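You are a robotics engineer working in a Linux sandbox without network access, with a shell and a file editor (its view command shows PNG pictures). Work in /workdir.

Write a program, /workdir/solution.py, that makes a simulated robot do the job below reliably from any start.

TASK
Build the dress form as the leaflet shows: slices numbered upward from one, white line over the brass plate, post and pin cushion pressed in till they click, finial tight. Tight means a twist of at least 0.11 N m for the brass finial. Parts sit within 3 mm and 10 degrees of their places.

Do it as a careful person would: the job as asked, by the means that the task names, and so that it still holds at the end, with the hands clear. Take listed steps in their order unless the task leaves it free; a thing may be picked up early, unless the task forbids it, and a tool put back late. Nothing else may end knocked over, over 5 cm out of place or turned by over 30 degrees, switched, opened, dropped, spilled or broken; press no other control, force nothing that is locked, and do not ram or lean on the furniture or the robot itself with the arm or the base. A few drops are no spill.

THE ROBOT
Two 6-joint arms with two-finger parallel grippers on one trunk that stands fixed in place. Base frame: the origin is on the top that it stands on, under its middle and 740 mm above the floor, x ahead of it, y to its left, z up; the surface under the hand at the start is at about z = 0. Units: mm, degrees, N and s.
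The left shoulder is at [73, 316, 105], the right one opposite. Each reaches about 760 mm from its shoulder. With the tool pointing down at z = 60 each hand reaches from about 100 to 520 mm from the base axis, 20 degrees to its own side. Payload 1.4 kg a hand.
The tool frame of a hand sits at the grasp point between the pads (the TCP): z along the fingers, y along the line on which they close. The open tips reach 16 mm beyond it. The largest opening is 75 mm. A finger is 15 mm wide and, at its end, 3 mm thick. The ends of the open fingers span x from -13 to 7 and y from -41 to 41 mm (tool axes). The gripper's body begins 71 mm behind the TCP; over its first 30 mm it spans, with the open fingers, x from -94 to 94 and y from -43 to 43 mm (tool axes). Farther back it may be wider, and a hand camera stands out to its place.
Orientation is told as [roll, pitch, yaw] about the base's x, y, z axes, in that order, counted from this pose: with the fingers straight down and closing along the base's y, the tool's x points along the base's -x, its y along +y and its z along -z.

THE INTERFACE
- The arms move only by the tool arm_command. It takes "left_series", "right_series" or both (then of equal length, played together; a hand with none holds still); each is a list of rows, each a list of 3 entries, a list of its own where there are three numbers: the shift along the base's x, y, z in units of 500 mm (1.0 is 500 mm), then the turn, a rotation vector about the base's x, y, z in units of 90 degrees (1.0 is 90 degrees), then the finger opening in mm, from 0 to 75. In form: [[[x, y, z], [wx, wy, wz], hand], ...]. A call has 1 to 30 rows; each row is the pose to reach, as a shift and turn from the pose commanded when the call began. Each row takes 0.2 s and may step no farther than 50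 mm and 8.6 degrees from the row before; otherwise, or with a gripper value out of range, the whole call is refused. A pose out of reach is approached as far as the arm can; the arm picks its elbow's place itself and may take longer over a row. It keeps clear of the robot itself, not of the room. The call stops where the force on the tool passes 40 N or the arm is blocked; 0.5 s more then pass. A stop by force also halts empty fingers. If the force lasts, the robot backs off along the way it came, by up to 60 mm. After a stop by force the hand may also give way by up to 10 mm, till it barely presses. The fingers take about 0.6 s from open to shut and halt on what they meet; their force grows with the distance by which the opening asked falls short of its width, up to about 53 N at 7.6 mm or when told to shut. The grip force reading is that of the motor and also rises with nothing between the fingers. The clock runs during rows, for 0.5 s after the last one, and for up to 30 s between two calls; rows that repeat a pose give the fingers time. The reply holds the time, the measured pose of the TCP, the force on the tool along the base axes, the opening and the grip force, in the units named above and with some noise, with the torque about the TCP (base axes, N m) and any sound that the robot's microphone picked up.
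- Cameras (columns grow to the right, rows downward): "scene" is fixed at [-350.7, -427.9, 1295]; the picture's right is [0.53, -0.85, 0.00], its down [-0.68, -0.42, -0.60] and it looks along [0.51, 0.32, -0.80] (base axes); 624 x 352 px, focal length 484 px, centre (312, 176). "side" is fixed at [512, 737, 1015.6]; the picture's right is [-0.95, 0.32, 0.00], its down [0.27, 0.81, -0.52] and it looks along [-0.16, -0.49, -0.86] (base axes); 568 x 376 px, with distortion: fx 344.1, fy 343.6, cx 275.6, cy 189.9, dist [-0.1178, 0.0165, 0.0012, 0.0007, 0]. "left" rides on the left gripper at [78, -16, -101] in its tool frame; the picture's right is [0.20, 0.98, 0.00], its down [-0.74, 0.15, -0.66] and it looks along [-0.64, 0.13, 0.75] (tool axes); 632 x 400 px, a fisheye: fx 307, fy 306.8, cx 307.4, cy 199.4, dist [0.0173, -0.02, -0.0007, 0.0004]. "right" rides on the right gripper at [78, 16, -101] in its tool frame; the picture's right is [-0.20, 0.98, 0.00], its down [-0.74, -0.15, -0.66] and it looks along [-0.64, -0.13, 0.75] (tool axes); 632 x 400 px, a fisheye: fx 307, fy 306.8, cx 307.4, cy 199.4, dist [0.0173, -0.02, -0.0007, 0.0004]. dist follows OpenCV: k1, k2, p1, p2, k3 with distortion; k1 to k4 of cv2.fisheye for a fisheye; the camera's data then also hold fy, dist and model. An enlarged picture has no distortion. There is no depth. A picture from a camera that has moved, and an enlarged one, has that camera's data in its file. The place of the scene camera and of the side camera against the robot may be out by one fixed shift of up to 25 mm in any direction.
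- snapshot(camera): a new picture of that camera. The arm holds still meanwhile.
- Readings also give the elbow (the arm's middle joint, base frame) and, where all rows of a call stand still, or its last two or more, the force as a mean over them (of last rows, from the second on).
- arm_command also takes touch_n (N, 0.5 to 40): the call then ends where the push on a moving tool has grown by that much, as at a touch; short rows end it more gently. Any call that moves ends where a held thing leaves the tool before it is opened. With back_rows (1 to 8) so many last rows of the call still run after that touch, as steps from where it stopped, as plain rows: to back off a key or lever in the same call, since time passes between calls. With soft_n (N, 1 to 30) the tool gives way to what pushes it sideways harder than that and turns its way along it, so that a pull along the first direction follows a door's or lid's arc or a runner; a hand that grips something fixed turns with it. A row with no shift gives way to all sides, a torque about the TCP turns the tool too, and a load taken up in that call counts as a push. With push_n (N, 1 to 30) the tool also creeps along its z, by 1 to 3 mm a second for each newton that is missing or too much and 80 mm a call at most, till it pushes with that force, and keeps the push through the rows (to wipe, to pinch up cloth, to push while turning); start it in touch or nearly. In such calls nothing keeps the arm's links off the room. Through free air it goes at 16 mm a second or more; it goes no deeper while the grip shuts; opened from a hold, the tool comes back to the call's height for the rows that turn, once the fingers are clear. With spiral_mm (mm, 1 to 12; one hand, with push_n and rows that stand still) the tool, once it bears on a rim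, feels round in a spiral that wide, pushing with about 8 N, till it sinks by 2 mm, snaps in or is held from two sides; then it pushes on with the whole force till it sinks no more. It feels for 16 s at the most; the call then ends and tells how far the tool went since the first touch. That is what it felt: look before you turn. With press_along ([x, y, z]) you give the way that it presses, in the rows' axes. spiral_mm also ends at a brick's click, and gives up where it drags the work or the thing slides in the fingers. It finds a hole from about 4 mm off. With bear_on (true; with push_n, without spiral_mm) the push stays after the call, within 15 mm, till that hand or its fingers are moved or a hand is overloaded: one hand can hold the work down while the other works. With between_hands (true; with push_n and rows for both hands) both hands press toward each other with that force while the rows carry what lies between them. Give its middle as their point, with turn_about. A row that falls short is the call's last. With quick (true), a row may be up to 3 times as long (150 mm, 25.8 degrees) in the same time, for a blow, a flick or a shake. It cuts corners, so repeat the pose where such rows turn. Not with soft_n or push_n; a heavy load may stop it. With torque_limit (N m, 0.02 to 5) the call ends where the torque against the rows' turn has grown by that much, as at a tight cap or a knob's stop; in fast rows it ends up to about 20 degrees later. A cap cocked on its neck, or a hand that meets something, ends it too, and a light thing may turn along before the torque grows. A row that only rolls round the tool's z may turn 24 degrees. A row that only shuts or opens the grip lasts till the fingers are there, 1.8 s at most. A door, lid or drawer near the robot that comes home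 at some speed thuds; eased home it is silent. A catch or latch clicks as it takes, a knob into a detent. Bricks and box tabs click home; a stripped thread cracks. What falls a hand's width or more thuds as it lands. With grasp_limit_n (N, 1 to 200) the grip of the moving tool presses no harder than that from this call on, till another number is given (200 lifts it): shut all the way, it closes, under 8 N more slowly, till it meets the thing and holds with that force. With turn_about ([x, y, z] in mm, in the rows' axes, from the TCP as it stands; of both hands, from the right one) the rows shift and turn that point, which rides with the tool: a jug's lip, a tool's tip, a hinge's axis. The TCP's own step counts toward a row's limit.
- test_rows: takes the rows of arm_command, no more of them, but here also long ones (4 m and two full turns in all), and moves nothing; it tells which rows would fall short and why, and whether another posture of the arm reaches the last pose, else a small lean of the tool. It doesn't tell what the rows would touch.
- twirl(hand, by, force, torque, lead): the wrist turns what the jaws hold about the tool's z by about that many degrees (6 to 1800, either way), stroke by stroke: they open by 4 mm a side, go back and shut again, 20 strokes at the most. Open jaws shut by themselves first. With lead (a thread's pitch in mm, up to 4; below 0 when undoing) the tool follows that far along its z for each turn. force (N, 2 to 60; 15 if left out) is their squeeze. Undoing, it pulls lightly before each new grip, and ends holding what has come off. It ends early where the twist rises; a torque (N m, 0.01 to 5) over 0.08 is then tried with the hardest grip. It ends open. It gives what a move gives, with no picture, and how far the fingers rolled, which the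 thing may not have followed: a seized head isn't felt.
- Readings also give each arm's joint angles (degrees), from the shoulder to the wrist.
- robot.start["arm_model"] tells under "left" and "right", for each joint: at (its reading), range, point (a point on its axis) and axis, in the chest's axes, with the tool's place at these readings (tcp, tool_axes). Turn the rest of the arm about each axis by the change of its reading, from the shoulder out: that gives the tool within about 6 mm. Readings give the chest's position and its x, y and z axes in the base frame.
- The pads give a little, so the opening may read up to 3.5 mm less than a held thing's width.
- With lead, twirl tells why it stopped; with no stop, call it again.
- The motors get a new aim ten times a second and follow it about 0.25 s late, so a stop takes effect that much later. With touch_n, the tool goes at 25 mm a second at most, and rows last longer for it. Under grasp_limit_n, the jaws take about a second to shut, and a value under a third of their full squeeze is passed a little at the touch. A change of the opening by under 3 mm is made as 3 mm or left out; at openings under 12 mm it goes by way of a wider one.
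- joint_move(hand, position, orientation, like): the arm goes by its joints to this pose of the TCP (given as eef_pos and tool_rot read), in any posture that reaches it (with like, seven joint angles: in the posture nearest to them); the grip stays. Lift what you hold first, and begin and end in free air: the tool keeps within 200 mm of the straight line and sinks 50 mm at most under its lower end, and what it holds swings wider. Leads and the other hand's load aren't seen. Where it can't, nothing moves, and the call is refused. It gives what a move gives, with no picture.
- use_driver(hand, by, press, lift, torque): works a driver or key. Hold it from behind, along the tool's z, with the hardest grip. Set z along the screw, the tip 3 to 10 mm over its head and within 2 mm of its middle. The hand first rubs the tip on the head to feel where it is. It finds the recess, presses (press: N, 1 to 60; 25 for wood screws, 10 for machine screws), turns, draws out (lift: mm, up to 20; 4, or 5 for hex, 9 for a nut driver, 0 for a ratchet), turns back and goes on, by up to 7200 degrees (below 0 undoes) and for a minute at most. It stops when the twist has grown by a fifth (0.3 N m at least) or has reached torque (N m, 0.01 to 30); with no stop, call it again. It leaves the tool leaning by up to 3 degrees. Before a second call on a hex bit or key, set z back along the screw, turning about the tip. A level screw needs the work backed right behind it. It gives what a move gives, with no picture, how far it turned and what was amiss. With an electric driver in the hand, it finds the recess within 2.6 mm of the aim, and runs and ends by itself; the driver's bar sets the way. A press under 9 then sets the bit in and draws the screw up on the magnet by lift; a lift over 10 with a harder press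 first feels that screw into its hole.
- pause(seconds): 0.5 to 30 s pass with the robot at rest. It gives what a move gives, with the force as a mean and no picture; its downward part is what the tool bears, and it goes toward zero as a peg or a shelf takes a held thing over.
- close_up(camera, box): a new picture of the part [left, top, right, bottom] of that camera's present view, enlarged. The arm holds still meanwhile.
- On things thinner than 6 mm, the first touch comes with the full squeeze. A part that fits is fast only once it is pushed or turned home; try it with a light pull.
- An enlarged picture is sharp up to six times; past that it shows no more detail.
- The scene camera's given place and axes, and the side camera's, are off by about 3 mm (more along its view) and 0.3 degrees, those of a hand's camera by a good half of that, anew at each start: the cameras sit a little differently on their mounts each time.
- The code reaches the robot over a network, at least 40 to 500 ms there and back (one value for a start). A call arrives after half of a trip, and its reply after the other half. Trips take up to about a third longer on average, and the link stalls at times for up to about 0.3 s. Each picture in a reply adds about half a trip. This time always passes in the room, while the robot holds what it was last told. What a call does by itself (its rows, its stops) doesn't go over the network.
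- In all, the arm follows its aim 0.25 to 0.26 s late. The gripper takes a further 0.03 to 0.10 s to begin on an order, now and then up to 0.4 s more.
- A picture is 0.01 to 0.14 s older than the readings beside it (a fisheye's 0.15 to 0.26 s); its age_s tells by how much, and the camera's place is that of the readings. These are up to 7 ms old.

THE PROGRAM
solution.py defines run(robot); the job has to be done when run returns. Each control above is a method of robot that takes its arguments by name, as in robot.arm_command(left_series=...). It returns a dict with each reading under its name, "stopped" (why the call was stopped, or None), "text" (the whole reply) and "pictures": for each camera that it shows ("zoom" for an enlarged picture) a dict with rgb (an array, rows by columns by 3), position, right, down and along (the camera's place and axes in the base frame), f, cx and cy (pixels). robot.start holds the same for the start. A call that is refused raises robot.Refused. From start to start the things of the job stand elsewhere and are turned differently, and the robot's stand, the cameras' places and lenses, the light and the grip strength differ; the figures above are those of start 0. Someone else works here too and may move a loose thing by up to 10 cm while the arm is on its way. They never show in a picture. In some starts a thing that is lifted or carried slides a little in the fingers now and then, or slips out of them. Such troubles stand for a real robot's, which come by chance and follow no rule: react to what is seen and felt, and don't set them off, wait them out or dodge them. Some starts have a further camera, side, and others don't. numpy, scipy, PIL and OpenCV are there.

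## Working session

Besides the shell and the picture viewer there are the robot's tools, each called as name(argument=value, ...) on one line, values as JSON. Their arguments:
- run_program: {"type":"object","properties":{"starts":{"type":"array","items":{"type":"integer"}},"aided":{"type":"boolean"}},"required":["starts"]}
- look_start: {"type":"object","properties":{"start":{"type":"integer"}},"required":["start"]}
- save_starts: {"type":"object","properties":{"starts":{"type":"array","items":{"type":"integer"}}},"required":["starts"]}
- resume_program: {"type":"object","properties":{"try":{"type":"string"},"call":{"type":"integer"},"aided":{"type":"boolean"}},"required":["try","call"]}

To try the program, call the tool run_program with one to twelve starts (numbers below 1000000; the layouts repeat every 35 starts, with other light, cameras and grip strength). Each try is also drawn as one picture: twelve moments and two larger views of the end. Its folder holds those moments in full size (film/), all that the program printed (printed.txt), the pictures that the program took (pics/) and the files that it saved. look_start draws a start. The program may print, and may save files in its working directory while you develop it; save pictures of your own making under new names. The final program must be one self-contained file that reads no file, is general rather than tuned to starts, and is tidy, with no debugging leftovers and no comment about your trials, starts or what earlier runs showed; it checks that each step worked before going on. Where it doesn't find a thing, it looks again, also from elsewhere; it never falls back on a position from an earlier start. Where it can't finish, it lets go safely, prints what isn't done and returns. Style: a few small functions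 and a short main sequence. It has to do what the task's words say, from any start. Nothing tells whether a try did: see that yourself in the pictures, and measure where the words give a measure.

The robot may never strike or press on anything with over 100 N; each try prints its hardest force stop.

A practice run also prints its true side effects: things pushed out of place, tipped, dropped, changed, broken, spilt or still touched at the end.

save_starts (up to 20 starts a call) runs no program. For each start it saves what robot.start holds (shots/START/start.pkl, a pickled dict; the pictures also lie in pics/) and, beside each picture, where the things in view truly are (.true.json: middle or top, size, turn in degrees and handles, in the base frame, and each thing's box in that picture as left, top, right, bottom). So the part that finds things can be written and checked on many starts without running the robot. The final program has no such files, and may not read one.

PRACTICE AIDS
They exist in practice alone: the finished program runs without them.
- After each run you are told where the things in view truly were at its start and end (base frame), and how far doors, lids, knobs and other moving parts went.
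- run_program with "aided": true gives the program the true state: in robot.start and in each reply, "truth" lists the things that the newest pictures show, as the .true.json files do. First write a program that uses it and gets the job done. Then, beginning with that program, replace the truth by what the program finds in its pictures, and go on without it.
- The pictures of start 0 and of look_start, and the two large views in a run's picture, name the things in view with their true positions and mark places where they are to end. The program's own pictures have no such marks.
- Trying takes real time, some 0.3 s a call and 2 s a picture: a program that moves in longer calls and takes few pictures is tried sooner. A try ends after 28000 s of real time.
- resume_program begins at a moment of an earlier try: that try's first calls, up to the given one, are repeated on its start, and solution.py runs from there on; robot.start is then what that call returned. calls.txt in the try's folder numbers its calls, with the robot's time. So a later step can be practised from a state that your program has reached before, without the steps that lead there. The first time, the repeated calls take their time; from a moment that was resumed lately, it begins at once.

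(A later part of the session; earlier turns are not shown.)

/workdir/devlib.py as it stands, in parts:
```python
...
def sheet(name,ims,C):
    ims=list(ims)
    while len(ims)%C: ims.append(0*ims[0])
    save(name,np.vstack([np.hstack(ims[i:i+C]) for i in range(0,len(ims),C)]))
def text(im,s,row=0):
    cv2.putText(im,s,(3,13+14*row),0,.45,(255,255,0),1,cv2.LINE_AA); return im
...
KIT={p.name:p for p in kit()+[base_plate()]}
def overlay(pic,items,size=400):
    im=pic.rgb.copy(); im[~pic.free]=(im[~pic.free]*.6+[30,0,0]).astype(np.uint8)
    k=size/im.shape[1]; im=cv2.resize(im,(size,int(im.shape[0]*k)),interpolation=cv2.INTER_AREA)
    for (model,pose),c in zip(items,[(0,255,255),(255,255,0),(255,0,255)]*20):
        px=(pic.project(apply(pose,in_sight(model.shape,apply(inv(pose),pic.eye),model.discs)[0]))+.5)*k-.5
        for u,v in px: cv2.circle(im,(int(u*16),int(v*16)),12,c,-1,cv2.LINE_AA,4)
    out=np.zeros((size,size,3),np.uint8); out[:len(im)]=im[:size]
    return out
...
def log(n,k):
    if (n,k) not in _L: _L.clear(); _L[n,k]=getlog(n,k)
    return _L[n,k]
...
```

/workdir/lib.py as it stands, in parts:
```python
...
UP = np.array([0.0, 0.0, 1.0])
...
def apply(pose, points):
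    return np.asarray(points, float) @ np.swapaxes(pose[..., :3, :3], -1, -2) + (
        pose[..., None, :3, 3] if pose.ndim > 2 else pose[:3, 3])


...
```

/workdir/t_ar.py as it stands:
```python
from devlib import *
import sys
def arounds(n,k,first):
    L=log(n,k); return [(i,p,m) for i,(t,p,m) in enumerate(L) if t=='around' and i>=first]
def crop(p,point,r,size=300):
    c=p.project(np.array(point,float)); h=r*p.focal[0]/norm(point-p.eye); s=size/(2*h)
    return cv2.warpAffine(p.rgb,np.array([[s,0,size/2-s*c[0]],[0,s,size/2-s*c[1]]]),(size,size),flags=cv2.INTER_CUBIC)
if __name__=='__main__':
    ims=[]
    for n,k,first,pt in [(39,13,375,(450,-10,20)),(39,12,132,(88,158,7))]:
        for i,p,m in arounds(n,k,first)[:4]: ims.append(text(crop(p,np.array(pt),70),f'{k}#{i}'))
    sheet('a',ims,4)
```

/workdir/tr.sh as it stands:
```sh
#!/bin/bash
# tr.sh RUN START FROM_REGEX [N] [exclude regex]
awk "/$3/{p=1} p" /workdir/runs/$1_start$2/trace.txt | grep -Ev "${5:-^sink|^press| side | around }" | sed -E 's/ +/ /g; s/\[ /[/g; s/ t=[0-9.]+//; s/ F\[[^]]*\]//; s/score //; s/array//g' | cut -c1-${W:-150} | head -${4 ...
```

View /workdir/v/a.png

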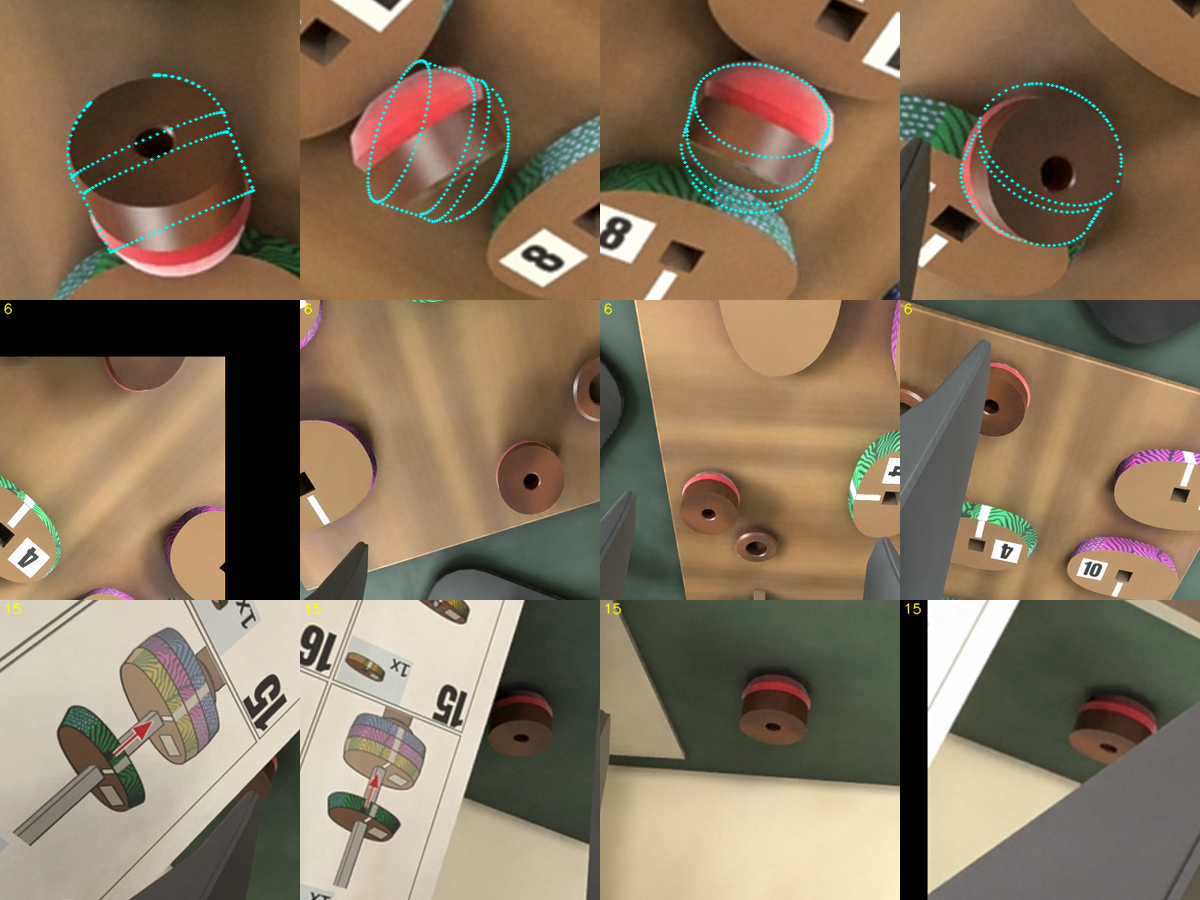

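```bash
cd /workdir && W=150 ./tr.sh 042 2 "part=stem row" 300 '^press| around |^sink|^at|^grip|^error|held|^put|base base| seat ' | awk '/^SKIP/{exit} 1' | grep -Ev "look stem 0.[6-9]" | head -40; grep -n "stopped" runs/042_start2/trace.txt | grep -i force | cut -c1-250
```

```text
DROP left [314.9 130.8 323.3] gap 50.9 part=stem row=8 of=12
FAILED the stem was let go {}
found [315. 131. 0.] {'stem': (np.float64(0.64), ([360., 9., 23.]))}
restage left [137.1 184.9 137.8] gap 75.0 part=stem dragged to=[-68.9 -12.2 0. ] cost=3.1 tilt=40.0 askew=0.0
hooked left [363.9 7.3 28.8] gap 29.8 off=[3.5 -1.7 2.2]
dragged left [290.9 -4.1 29.5] gap 27.8 off=[-69.5 -13.2 2.9]
found [313. -1. 0.] {'stem': (np.float64(0.62), ([283., 7., 23.]))}
restage right [195.6 -41. 191.2] gap 75.0 part=stem dragged to=[30.6 -25.7 0. ] cost=3.1 tilt=40.0 askew=-0.0
hooked right [285.6 7. 26.3] gap 26.9 off=[2.6 0.9 1.2]
dragged right [313.4 -19.6 27.9] gap 26.9 off=[30.5 -25.7 2.8]
found [306. -12. 0.] {'stem': (np.float64(0.59), ([299., -18., 23.]))}
restage right [186.5 -55.3 191.3] gap 74.9 part=stem dragged to=[34.6 -20. 0. ] cost=3.4 tilt=40.0 askew=-0.0
hooked right [298.8 -18.2 25.3] gap 41.4 off=[-0.5 1.7 -0.2]
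dragged right [332.4 -38.3 27.8] gap 41.4 off=[33.1 -18.4 2.3]
found [324. -32. 0.] {'stem': (np.float64(0.6), ([331., -38., 23.]))}
restage right [243.7 -30.5 140.5] gap 75.0 part=stem dragged to=[-25.7 30.6 0. ] cost=3.1 tilt=40.0 askew=0.0
hooked right [330.5 -38.9 24.6] gap 41.8 off=[-1.3 1.2 -1.2]
dragged right [305.3 -8.8 27.5] gap 41.8 off=[-26.5 31.4 1.7]
found [314. -17. 0.] {'stem': (np.float64(0.59), ([306., -9., 23.]))}
FAILED the stem cannot be grasped the right way {}
restage left [246.8 119.6 84.3] gap 74.9 part=stem dragged to=[-39.4 -6.9 0. ] cost=3.5 tilt=40.0 askew=-0.0
hooked left [305.8 -8.5 24.7] gap 43.0 off=[-0.5 -0.4 -1.6]
dragged left [266.4 -14.8 27.6] gap 43.0 off=[-39.9 -6.8 1.2]
found [279. -14. 0.] {'stem': (np.float64(0.6), ([267., -14., 23.]))}
restage left [203.9 338.3 192.3] gap 50.1 part=stem dragged to=[34.6 20. 0. ] cost=3.0 tilt=40.0 askew=0.0
hooked left [264.9 -14.4 24.5] gap 43.2 off=[-1.1 1.2 -1.7]
dragged left [300.4 5. 27.6] gap 43.2 off=[34.4 20.5 1.3]
found [292. -2. 0.] {'stem': (np.float64(0.59), ([303., 5., 23.]))}
restage right [172.3 -44.9 192.2] gap 74.9 part=stem dragged to=[20. -34.6 0. ] cost=3.5 tilt=40.0 askew=-0.0
hooked right [303. 4.4 24.8] gap 41.8 off=[0.3 0.7 0.1]
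dragged right [321.9 -30.1 26.2] gap 41.3 off=[19.3 -33.8 1.5]
found [318. -20. 0.] {'stem': (np.float64(0.59), ([321., -29., 23.]))}
restage right [200.2 -61. 191.7] gap 75.0 part=stem dragged to=[-25.7 30.6 0. ] cost=3.1 tilt=40.0 askew=0.0
hooked right [319.8 -29.5 25. ] gap 41.0 off=[-0.1 0.4 -0.3]
dragged right [293.5 -0.3 26.5] gap 41.0 off=[-26.4 29.6 1.3]
found [304. -8. 0.] {'stem': (np.float64(0.6), ([298., 1., 23.]))}
FAILED the stem cannot be grasped the right way {}
restage right [206.1 -339.2 190.4] gap 75.0 part=stem dragged to=[25.7 -30.6 0. ] cost=3.5 tilt=40.0 askew=0.0
hooked right [295.5 0.3 23. ] gap 43.0 off=[-0.8 -0.9 -2.2]
dragged right [320.6 -29.7 26.8] gap 43.0 off=[24.3 -30.9 1.6]
501:!! call 1141 t=3400.5 [] stopped in row 7 (right hand): the force on the tool passed its limit at 49 N (the readings are from after the stop); the commanded pose is now the measured one
```

```bash
cd /workdir && export OMP_NUM_THREADS=1 OPENBLAS_NUM_THREADS=1 && W=150 ./tr.sh 042 15 "part=post row" 12 '^press| around |^sink|^at|^grip|^error|base base'; echo; W=150 ./tr.sh 042 6 "part=post row" 8 '^press| around |^sink|^at|^grip|^error|base base'; python3 - <<'E'
from t_ar import *
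ims=[]
L=log(42,15); t,p,m=next(e for e in L[82:] if e[0]=='ends')
ims+=[overlay(q,[(KIT['post'],m['pose'])],380) for q in (p,m['side'])]+[overlay(L[82][1],[],380)]
L=log(42,6); ims+=[overlay(L[86][1],[],380)]
im=cv2.imread('/workdir/runs/042_start19/film.png'); print(im.shape)
import os; print(sorted(os.listdir('/workdir/runs/042_start19/film'))[-4:])
sheet('a',ims,4)
E
```

```text
DROP left [411.8 429.3 134.7] gap 17.3 part=post row=2 of=20
FAILED the post was let go {}
found [412. 429. 0.] {'post': (0.5, ([419., 472., 24.]))}
#86 ends post 0.40 at [400. 610.7 20.8] lean 88 moved [1.8 11.5 1.7] [0.3 -0.2 -0.8]
tip [15. 4.] {}
FAILED the post is not where it was {}
found [419. 472. 0.] {}
found [481. 542. 0.] {}
found [481. 342. 0.] {}
found [281. 542. 0.] {'post': (0.74, ([423., 491., 15.]))}
#104 ends post 0.45 at [447.8 356. 14.2] lean 90 moved [48.3 -262. 0.2] [-0.1 0.1 179.6]
tip [1. 5.] {}

DROP left [475.4 297.5 143.6] gap 17.2 part=post row=4 of=19
FAILED the post was let go {}
found [475. 298. 0.] {'post': (0.67, ([506., 334., 25.]))}
#90 ends post 0.72 at [493.4 463.8 25.3] lean 90 moved [0.1 1.1 0.5] [-0.1 -0.1 0.2]
tip [47. 4.] {}
restage left [498.4 352. 82.2] gap 75.2 part=post dragged to=[-45. 53.6 0. ] cost=6.8 tilt=40.0 askew=-0.0
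FAILED 239.3474625366431 is not a number from 0 to 75 {}
FAILED 239.3474625366431 is not a number from 0 to 75 {}
(1000, 1280, 3)
['08_2232s.png', '09_3056s.png', '10_3569s.png', '11_4059s.png']
```

View /workdir/v/a.png

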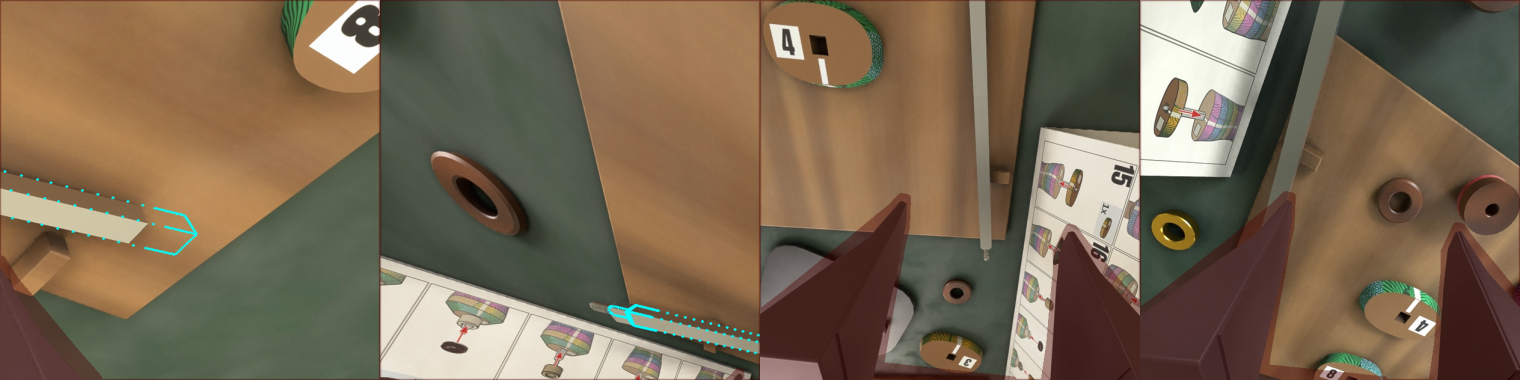

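```bash
cd /workdir && export OMP_NUM_THREADS=1 OPENBLAS_NUM_THREADS=1 && python3 - <<'E'
from t_ar import *
rows={n:[] for n in('collar','neck','neck ring')}
for k in (0,2,19,3):
    L=log(42,k)
    for n in rows:
        E=[(p,m) for t,p,m in L if t=='look' and m['part']==n and m['score']>.4]
        for tag,(p,m) in (('before',E[0]),('after',E[-1])): rows[n].append(text(crop(p,apply(m['pose'],UP*KIT[n].height/2),22,190)[::-1,::-1].copy(),f'{k} {tag}'))
sheet('a',sum(rows.values(),[]),8)
E
```

```text
(no output)
```

View /workdir/v/a.png

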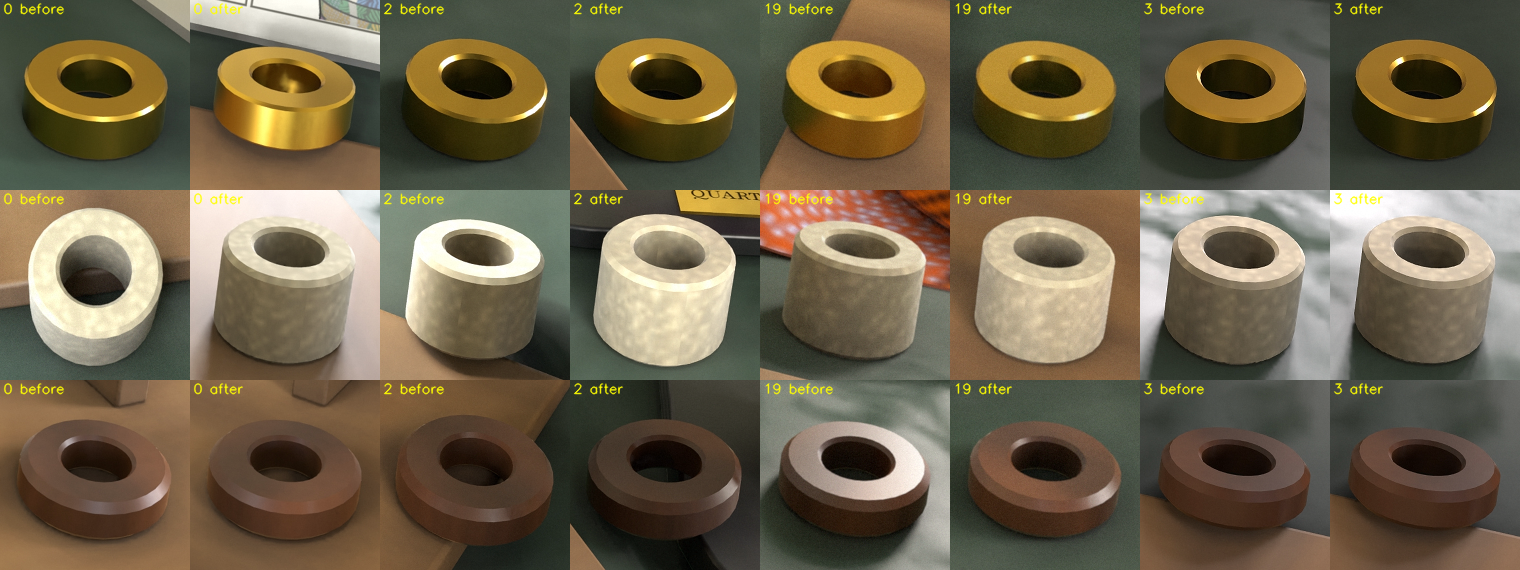

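View /workdir/runs/042_start19/film.png

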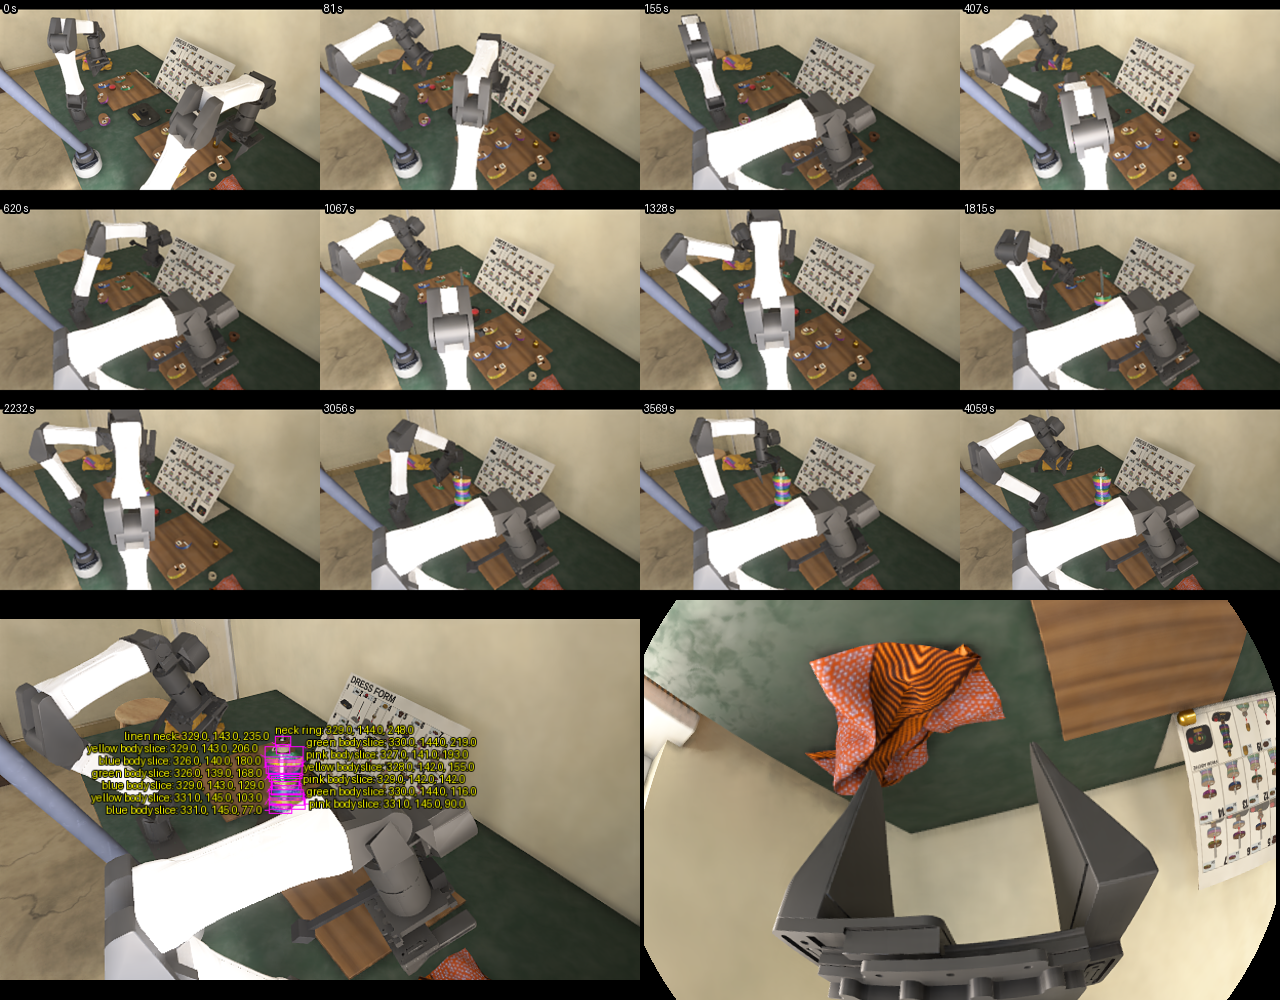

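```bash
cd /workdir && ls && wc -l src/*.py
```

```text
__pycache__
ba.py
build.py
data
dev
devlib.py
e1.py
fitm.py
kin.py
lib.py
meas.py
meas2.py
meas3.py
meas4.py
meas5.py
meas6.py
mock.py
mock2.py
mockall.py
mockdev.py
mockdrop.py
mont.py
pics
runs
sfm.py
shots
solution.py
src
start0
stats.py
sub.py
t1.py
t2.py
t3.py
t4.py
t5.py
t6.py
t7.py
t8.py
t9.py
t_ar.py
t_b.py
t_b2.py
t_bias.py
t_cov.py
t_cu.py
t_db.py
t_f.py
t_fin.py
t_flip.py
t_g.py
t_held.py
t_in.py
t_keep.py
t_lf.py
t_lost.py
t_ls.py
t_ls2.py
t_ls3.py
t_ls4.py
t_m.py
t_m5.py
t_map.py
t_mem.py
t_nip.py
t_o.py
t_pl.py
t_post.py
t_prof.py
t_s.py
t_s2.py
t_sb.py
t_side.py
t_sm.py
t_survey.py
t_tip.py
t_why.py
t_x.py
t_z.py
tr.sh
truth.py
v
   193 src/a_geom.py
   113 src/b_pic.py
   367 src/c_arm.py
   132 src/d_cal.py
   206 src/e_fit.py
   172 src/f_things.py
    88 src/g_bench.py
   120 src/h_table.py
   170 src/h_ufind.py
   122 src/h_view.py
   367 src/i_handle.py
   481 src/j_job.py
    65 src/k_main.py
  2596 total
```

```bash
cd /workdir && cat src/f_things.py src/g_bench.py
```

```text
# ---------------------------------------------------------------- the kit
# A part's origin is on its axis, in its bottom face; a slice's x runs along its white line.
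# The base's origin is on the socket's axis, on top of the plate; the brass plate lies toward its -x.

SECTIONS = [(23, 27, 40), (25, 29, 42), (25, 29, 42), (24.5, 26.5, 39.5), (23, 22, 35), (21, 19, 30), (22, 19, 30.5),
            (25, 21, 33), (32, 22, 36), (30, 23, 38), (23, 23, 41), (17.5, 19, 42), (15.5, 16.5, 26)]
SLICE, HOLE, PLATE, SOCKET, POST, SHOULDER_AT, BOARD = 13.0, 5.27, 10.0, 23.0, 258.0, 243.2, 8.0
PIN, BOARD_SIZE, LEAFLET, SWEEP = np.array([0.0, -56.0, 0.0]), np.array([300.0, 290.0]), 420, 94
NUMERALS = [  # the print on the labels, 16 x 16 dots each
    "00c001c007c007c001c001c001c001c001c001c001c001c001c001c001c000c0",
    "03c007e00ff00e700e700e70007000e001e001c00380078007000ff00ff00ff0",
    "038007e00fe00e700e7000f001e001e000e000700e700e700ef00fe007e00000",
    "01e003e003e003e007e007e006e006e00ee00ee00ef00ff00ff000e000e00060",
    "07e00fe00fe00e000e800fe00ff00e70007000700e700e700ef00fe007e00000",
    "07001f801fc039c039c038003f803f803fc039c039c039c039c01f9c1f9c0000",
    "0ff00ff00ff000f000e000e001c001c003c00380038003800780070007000700",
    "038007e00ff00e700e700ff007e007e00ff00e700e700e700ff007e007e00000",
    "06001f803fc039c039c039c039c03fc01fc00dc001c039c039c03f9c1f9c0000",
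    "0c701cfc7dfc7dde1dce1dce1dce1dce1dce1dce1dce1dce1dde1dfc1cfc0000",
    "06180e383ef83ef80e380e380e380e380e380e380e380e380e380e380e380618",
    "1c783cfc7dfe7dce1dce1dce1c0e1c1c1c3c1c381c701ce01ce01dfe1dfe19fe"]


@dataclass(eq=False)
class Thing:
    name: str
    shape: np.ndarray                 # edge samples
    solid: np.ndarray                 # points on its surface
    waist: float = 0.0                # the height at which it is pinched
    depth: float = 0.0                # how far the fingertips may reach below that
    seat: np.ndarray = None           # its place in the base's frame
    discs: list = field(default_factory=list)
    number: int = 0
    rests: tuple = (0,)               # the angles at which its axis can lean on a level floor
    tint: tuple = None                # its brightness, redness and yellowness against the boards
    pose: np.ndarray = None
    mounted: bool = False
    former: np.ndarray = None         # while its pose is unknown: its last one, which the arms still avoid
    hints: list = field(default_factory=list)      # and where it may be: chance, place and how far from it
    tried: list = field(default_factory=list)      # the grasps by which it has been taken
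    missed: list = field(default_factory=list)     # the places where it turned out not to be

    def lose(self, *places):
        self.hints = [(0.3, place * [1, 1, 0], 150) for place in (*places, self.middle)]
        self.former, self.pose = self.last_pose, None

    def miss(self):
        self.missed.append(self.middle)
        self.lose()

    @property
    def last_pose(self):
        return self.former if self.pose is None else self.pose

    @property
    def height(self):
        return self.solid[:, 2].max()

    @property
    def points(self):
        return apply(self.last_pose, self.solid)

    @property
    def middle(self):
        return apply(self.last_pose, UP * self.height / 2)

    @property
    def radius(self):
        return norm(self.solid - UP * self.height / 2).max()


def skin(outlines):
    return np.concatenate([outline[::3] for outline in outlines])


def label_of(number):
    """Middle and half size of a slice's label."""
    return np.array([0, -(SECTIONS[number][2] + 6) / 2, SLICE]), 7.57 if number == 12 else 9.07


def hole_and_line(front):
    line = edge([(front, 2.13, SLICE), (7.35, 2.13, SLICE), (7.35, -2.13, SLICE), (front, -2.13, SLICE)], bright=1)
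    return np.concatenate([patch((-HOLE, HOLE), (-HOLE, HOLE), SLICE, -1), line])


def any_slice():
    """What all slices have in common."""
    sides = [edge([(9 * side, -20 - 4 * side, SLICE), (9 * side, -20 + 4 * side, SLICE)], bright=1, step=1) for side in (-1, 1)]
    return Thing("slice", np.concatenate([hole_and_line(20), *sides]), skin([oval(z, 23, 23, 36) for z in (0, SLICE)]))


def body_slice(number):
    outlines = [oval(z, *SECTIONS[k], power=2.3) for z, k in ((0, number - 1), (SLICE, number))]
    (_, y, _), half = label_of(number)
    below = edge([(x * HOLE, y * HOLE, 0) for x, y in ((1, 1), (1, -1), (-1, -1), (-1, 1), (1, 1))], -UP, step=1.5)
    marks = [hole_and_line(SECTIONS[number][0] - 0.5), patch((-half, half), (y - half, y + half), SLICE, 1), below]
    return Thing(f"slice {number}", np.concatenate([loft(outlines), *marks]), skin(outlines), 7, 6.2,
                 flat(UP * (SOCKET + 39 + SLICE * (number - 1)), 180), number=number)


def turned_part(name, profile, waist, depth, seat, hole=True, **more):
    outlines = [oval(z, radius) for radius, z in profile]
    bore = [rim(oval(profile[-1][1] - 0.8, 7.5), UP, UP, -1), rim(oval(0.8, 7.5), -UP, -UP)] if hole else []
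    return Thing(name, np.concatenate([loft(outlines), *bore]), skin(outlines[::1 + len(outlines) // 8]),
                 waist, depth, frame(at=seat), **more)


def dome(radius, z, height):
    return [(radius * np.cos(a), z + height * np.sin(a)) for a in np.radians(np.arange(5, 90, 5))]


def square_loft(profile):
    """The edges of a square column whose half width and height follow a profile."""
    rows, turns = [], rot(np.arange(4)[:, None] * UP * 90)
    faces = [-UP, *(unit(np.array([z - y, 0, a - b])) for (a, y), (b, z) in zip(profile, profile[1:])), UP]
    for turn, next_turn in zip(turns, np.roll(turns, -1, 0)):
        for (a, y), (b, z), face in zip(profile, profile[1:], faces[1:]):
            rows.append(edge([turn @ (a, a, y), turn @ (b, b, z)], turn @ face, next_turn @ face, step=1.0))
        for (a, z), below, above in zip(profile, faces, faces[1:]):
            rows.append(edge([turn @ (a, -a, z), turn @ (a, a, z)], turn @ below, turn @ above, step=1.0))
    return np.concatenate(rows)


def square_post():
    tip = loft([oval(z, radius) for radius, z in ((2.8, SHOULDER_AT + 4), (2.8, POST - 1.6), (1.8, POST))])
    bar = square_loft([(3.7, 0), (5, 1.3), (5, SHOULDER_AT), (3.1, SHOULDER_AT + 2.9)])
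    near_an_end = np.abs(bar[:, 2] - SHOULDER_AT / 2) > SHOULDER_AT / 2 - 14
    shape = [bar[near_an_end | (bar[:, 2] % 6 < 1)], tip[tip[:, 2] > SHOULDER_AT + 4]]
    solid = np.concatenate([filled(box((-5, 5), (-5, 5), (0, SHOULDER_AT)), 11), [UP * POST]])
    return Thing("post", np.concatenate(shape), solid, 125, seat=frame(), rests=(90,))


def base_plate():
    corners = [(35, 55), (-35, 55), (-35, -55), (35, -55)]
    outline = np.concatenate([(x, y, 0) + 25 * toward(90 * k + np.arange(0.0, 91, 15)) for k, (x, y) in enumerate(corners)])
    pin = loft([oval(z, radius)[::3] + PIN for radius, z in ((3.9, 0), (3.9, 10.5), (2.9, 11.5))])
    shape = [square_loft([(15.9, 0), (15.9, SOCKET)]), patch((-5.1, 5.1), (-5.1, 5.1), SOCKET, -1, 0.8),
             patch((-50.7, -32.6), (-27.9, 27.9), 0.3, 1), pin]
    return Thing("base", np.concatenate(shape), outline, 15, 10, frame(), [(z, 15.5) for z in (6, 14, 22)])


def tray():
    """A board on which parts lie."""
    corners = box(*np.outer(BOARD_SIZE, [-0.5, 0.5]), (0, BOARD))
    ring = corners[[0, 1, 1, 0, 0], [0, 0, 1, 1, 0]]
    shape = [edge([a[k], b[k]], unit(np.cross(b[k] - a[k], UP)), face, step=6) for a, b in zip(ring, ring[1:]) for k, face in enumerate((-UP, UP))]
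    return Thing("board", np.concatenate(shape), corners.reshape(-1, 3))


def kit():
    """The loose things, in the leaflet's order."""
    top = SOCKET + 39 + 12 * SLICE
    cushion = turned_part("pin cushion", [(18, 0), (18, 12.4), *dome(18.4, 15, 13.4)[:13]], 8, 7, PIN, hole=False,
                          discs=[(16, 19.7)], rests=(0, 90), tint=(-0.15, 0.5, -0.28))
    seams = [rim(oval(z, radius), oval(0, 1), oval(0, 1)) for z, radius in ((12.4, 17.5), (16, 18.4))]
    cushion.shape = np.concatenate([cushion.shape, *seams])
    return [cushion,
            square_post(),
            turned_part("collar", [(15, 0.6), (15, 8.2), (14.2, 9)], 5, 4.2, UP * SOCKET, rests=(0, 90), tint=(0.05, 0, 0.47)),
            turned_part("stem", [(13, 0), (15, 4), (15, 12), (14, 16), (11.5, 19), (22, 25), (22, 30)], 27.5, 9, UP * (SOCKET + 9),
                        discs=[(25, 21.9), (12, 14.7), (4, 14.7)], rests=(0, 72, 180), tint=(-0.25, 0.05, -0.06)),
            *map(body_slice, range(1, 13)),
            turned_part("neck", [(14.2, 0.5), (14.2, 17), (13.2, 18)], 10, 8, UP * top, rests=(0, 90), tint=(0.27, -0.17, -0.14)),
            turned_part("neck ring", [(16, 0.8), (16, 6.5), (14.5, 8)], 4.5, 3.7, UP * (top + 18),
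                        rests=(0, 90), tint=(-0.13, 0.05, -0.07)),
            turned_part("finial", [(12, 0), (12, 17.2), *dome(12.4, 17.2, 12.5)], 11, 7, UP * (top + 26), hole=False,
                        rests=(0, 90), tint=(0.05, 0.02, 0.57))]


MARKS = any_slice()


# ---------------------------------------------------------------- the table

class Bench:
    """What is known of the table: its floor, what stands on it for good, the kit and the arms."""

    def __init__(self, robot):
        self.arms = [Arm(robot, "left"), Arm(robot, "right")]
        self.base, self.parts = base_plate(), kit()
        self.cushion, self.post, self.finial = self.parts[0], self.parts[1], self.parts[-1]
        self.centre = self.wood = self.sheet = None
        self.pictures, self.rng = [], np.random.default_rng(0)
        self.discord = np.zeros(3)    # from where the watching arm sees the form to where the building arm does
        self.floor = Ground()
        self.fixed = Ground(40 + 2 * np.maximum(0, Ground.PLACES[..., 0] - 480))

    def other(self, arm):
        return self.arms[arm is self.arms[0]]

    def nearest(self, point):
        return min(self.arms, key=lambda arm: norm(point - arm.foot))

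    @property
    def builder(self):
        return self.nearest(self.base.pose[:3, 3])

    def footing(self):
        """The floor with the base's plate."""
        return self.floor if self.base.pose is None else self.floor.with_solid(self.base.points)

    def stand(self):
        """Heights of the robot's own stand and of the fixed things."""
        ground = self.fixed.with_points(np.array([[0, 0, 900.0]]), 38).with_points(np.array([[0, 0, 130.0]]), 62)
        for arm in self.arms:
            ground = ground.with_points(np.array([arm.foot + UP * 110]), 40)
            ground = ground.with_solid(arm.foot + box((-56, 56), (-119, 119), (0, 54)).reshape(-1, 3))
        return ground

    def things(self, *without):
        """The same with the base and the parts that are not in a hand."""
        ground = self.stand()
        if self.base.pose is not None and self.base not in without:
            ground = ground.with_solid(apply(self.base.pose, box((-16, 16), (-16, 16), (0, SOCKET)).reshape(-1, 3)))
        for part in self.parts:
            if part.last_pose is not None and part not in without and all(part is not arm.load for arm in self.arms):
                ground = ground.with_solid(part.points)
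        return ground

    def room(self, arm, *without, alone=False, built=False):
        """The free space for an arm; alone leaves the other arm out, built counts the finished form in."""
        other, ground = self.other(arm), self.things(*without)
        if built:
            ground = ground.with_solid(oval(POST + 20, 42) + self.base.pose[:3, 3])
        if not alone:
            ground = ground.with_points(other.points, 16)
        return Room(arm, self.footing(), ground)

    def move(self, arm, pose, berth=0.0):
        """Takes an arm to a pose; the other one makes way where it has to, or would be nearer than the berth."""
        other = self.other(arm)
        if not arm.reaches(pose):
            raise Failed(f"a pose is out of the {arm.name} arm's reach")
        distance = norm(arm.points_at(arm.joints_for(pose))[::7, None] - other.points[::7]).min()
        if distance < berth or self.room(arm).margin(pose, 75.0) < self.room(arm, alone=True).margin(pose, 75.0):
            self.park(other, pose)
        try:
            travel(self.room(arm), pose)
        except Blocked:
            self.park(other, pose)
            travel(self.room(arm), pose)

    def park(self, arm, others_goal=None):
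        """Folds an arm back, toward its own side as far as there is room, and clear of where the other one is to go."""
        azimuths, other = arm.side * np.array([15, 0, -15, 30, -30, 50, 70, 90]), self.other(arm)
        poses = np.array([tool(arm.foot + 150 * toward(azimuth) + UP * 190, azimuth, 25) for azimuth in azimuths])
        room = self.room(arm, alone=True).margin(poses, arm.gap)
        if others_goal is not None:
            needed = Ground().with_points(other.points_at(other.joints_for(others_goal)), 16).heights > 0
            room = np.minimum(room, [Ground.distances(needed).at(arm.points_at(q)).min() / 1.5 for q in arm.joints_for(poses)])
        if apart(arm.pose, poses[room.argmax()])[0] > 15:
            travel(self.room(arm), poses[room.argmax()])

    def set_base(self, pose):
        self.base.pose = pose
        for part in self.parts:
            if part.mounted:
                part.pose = pose @ part.seat
```

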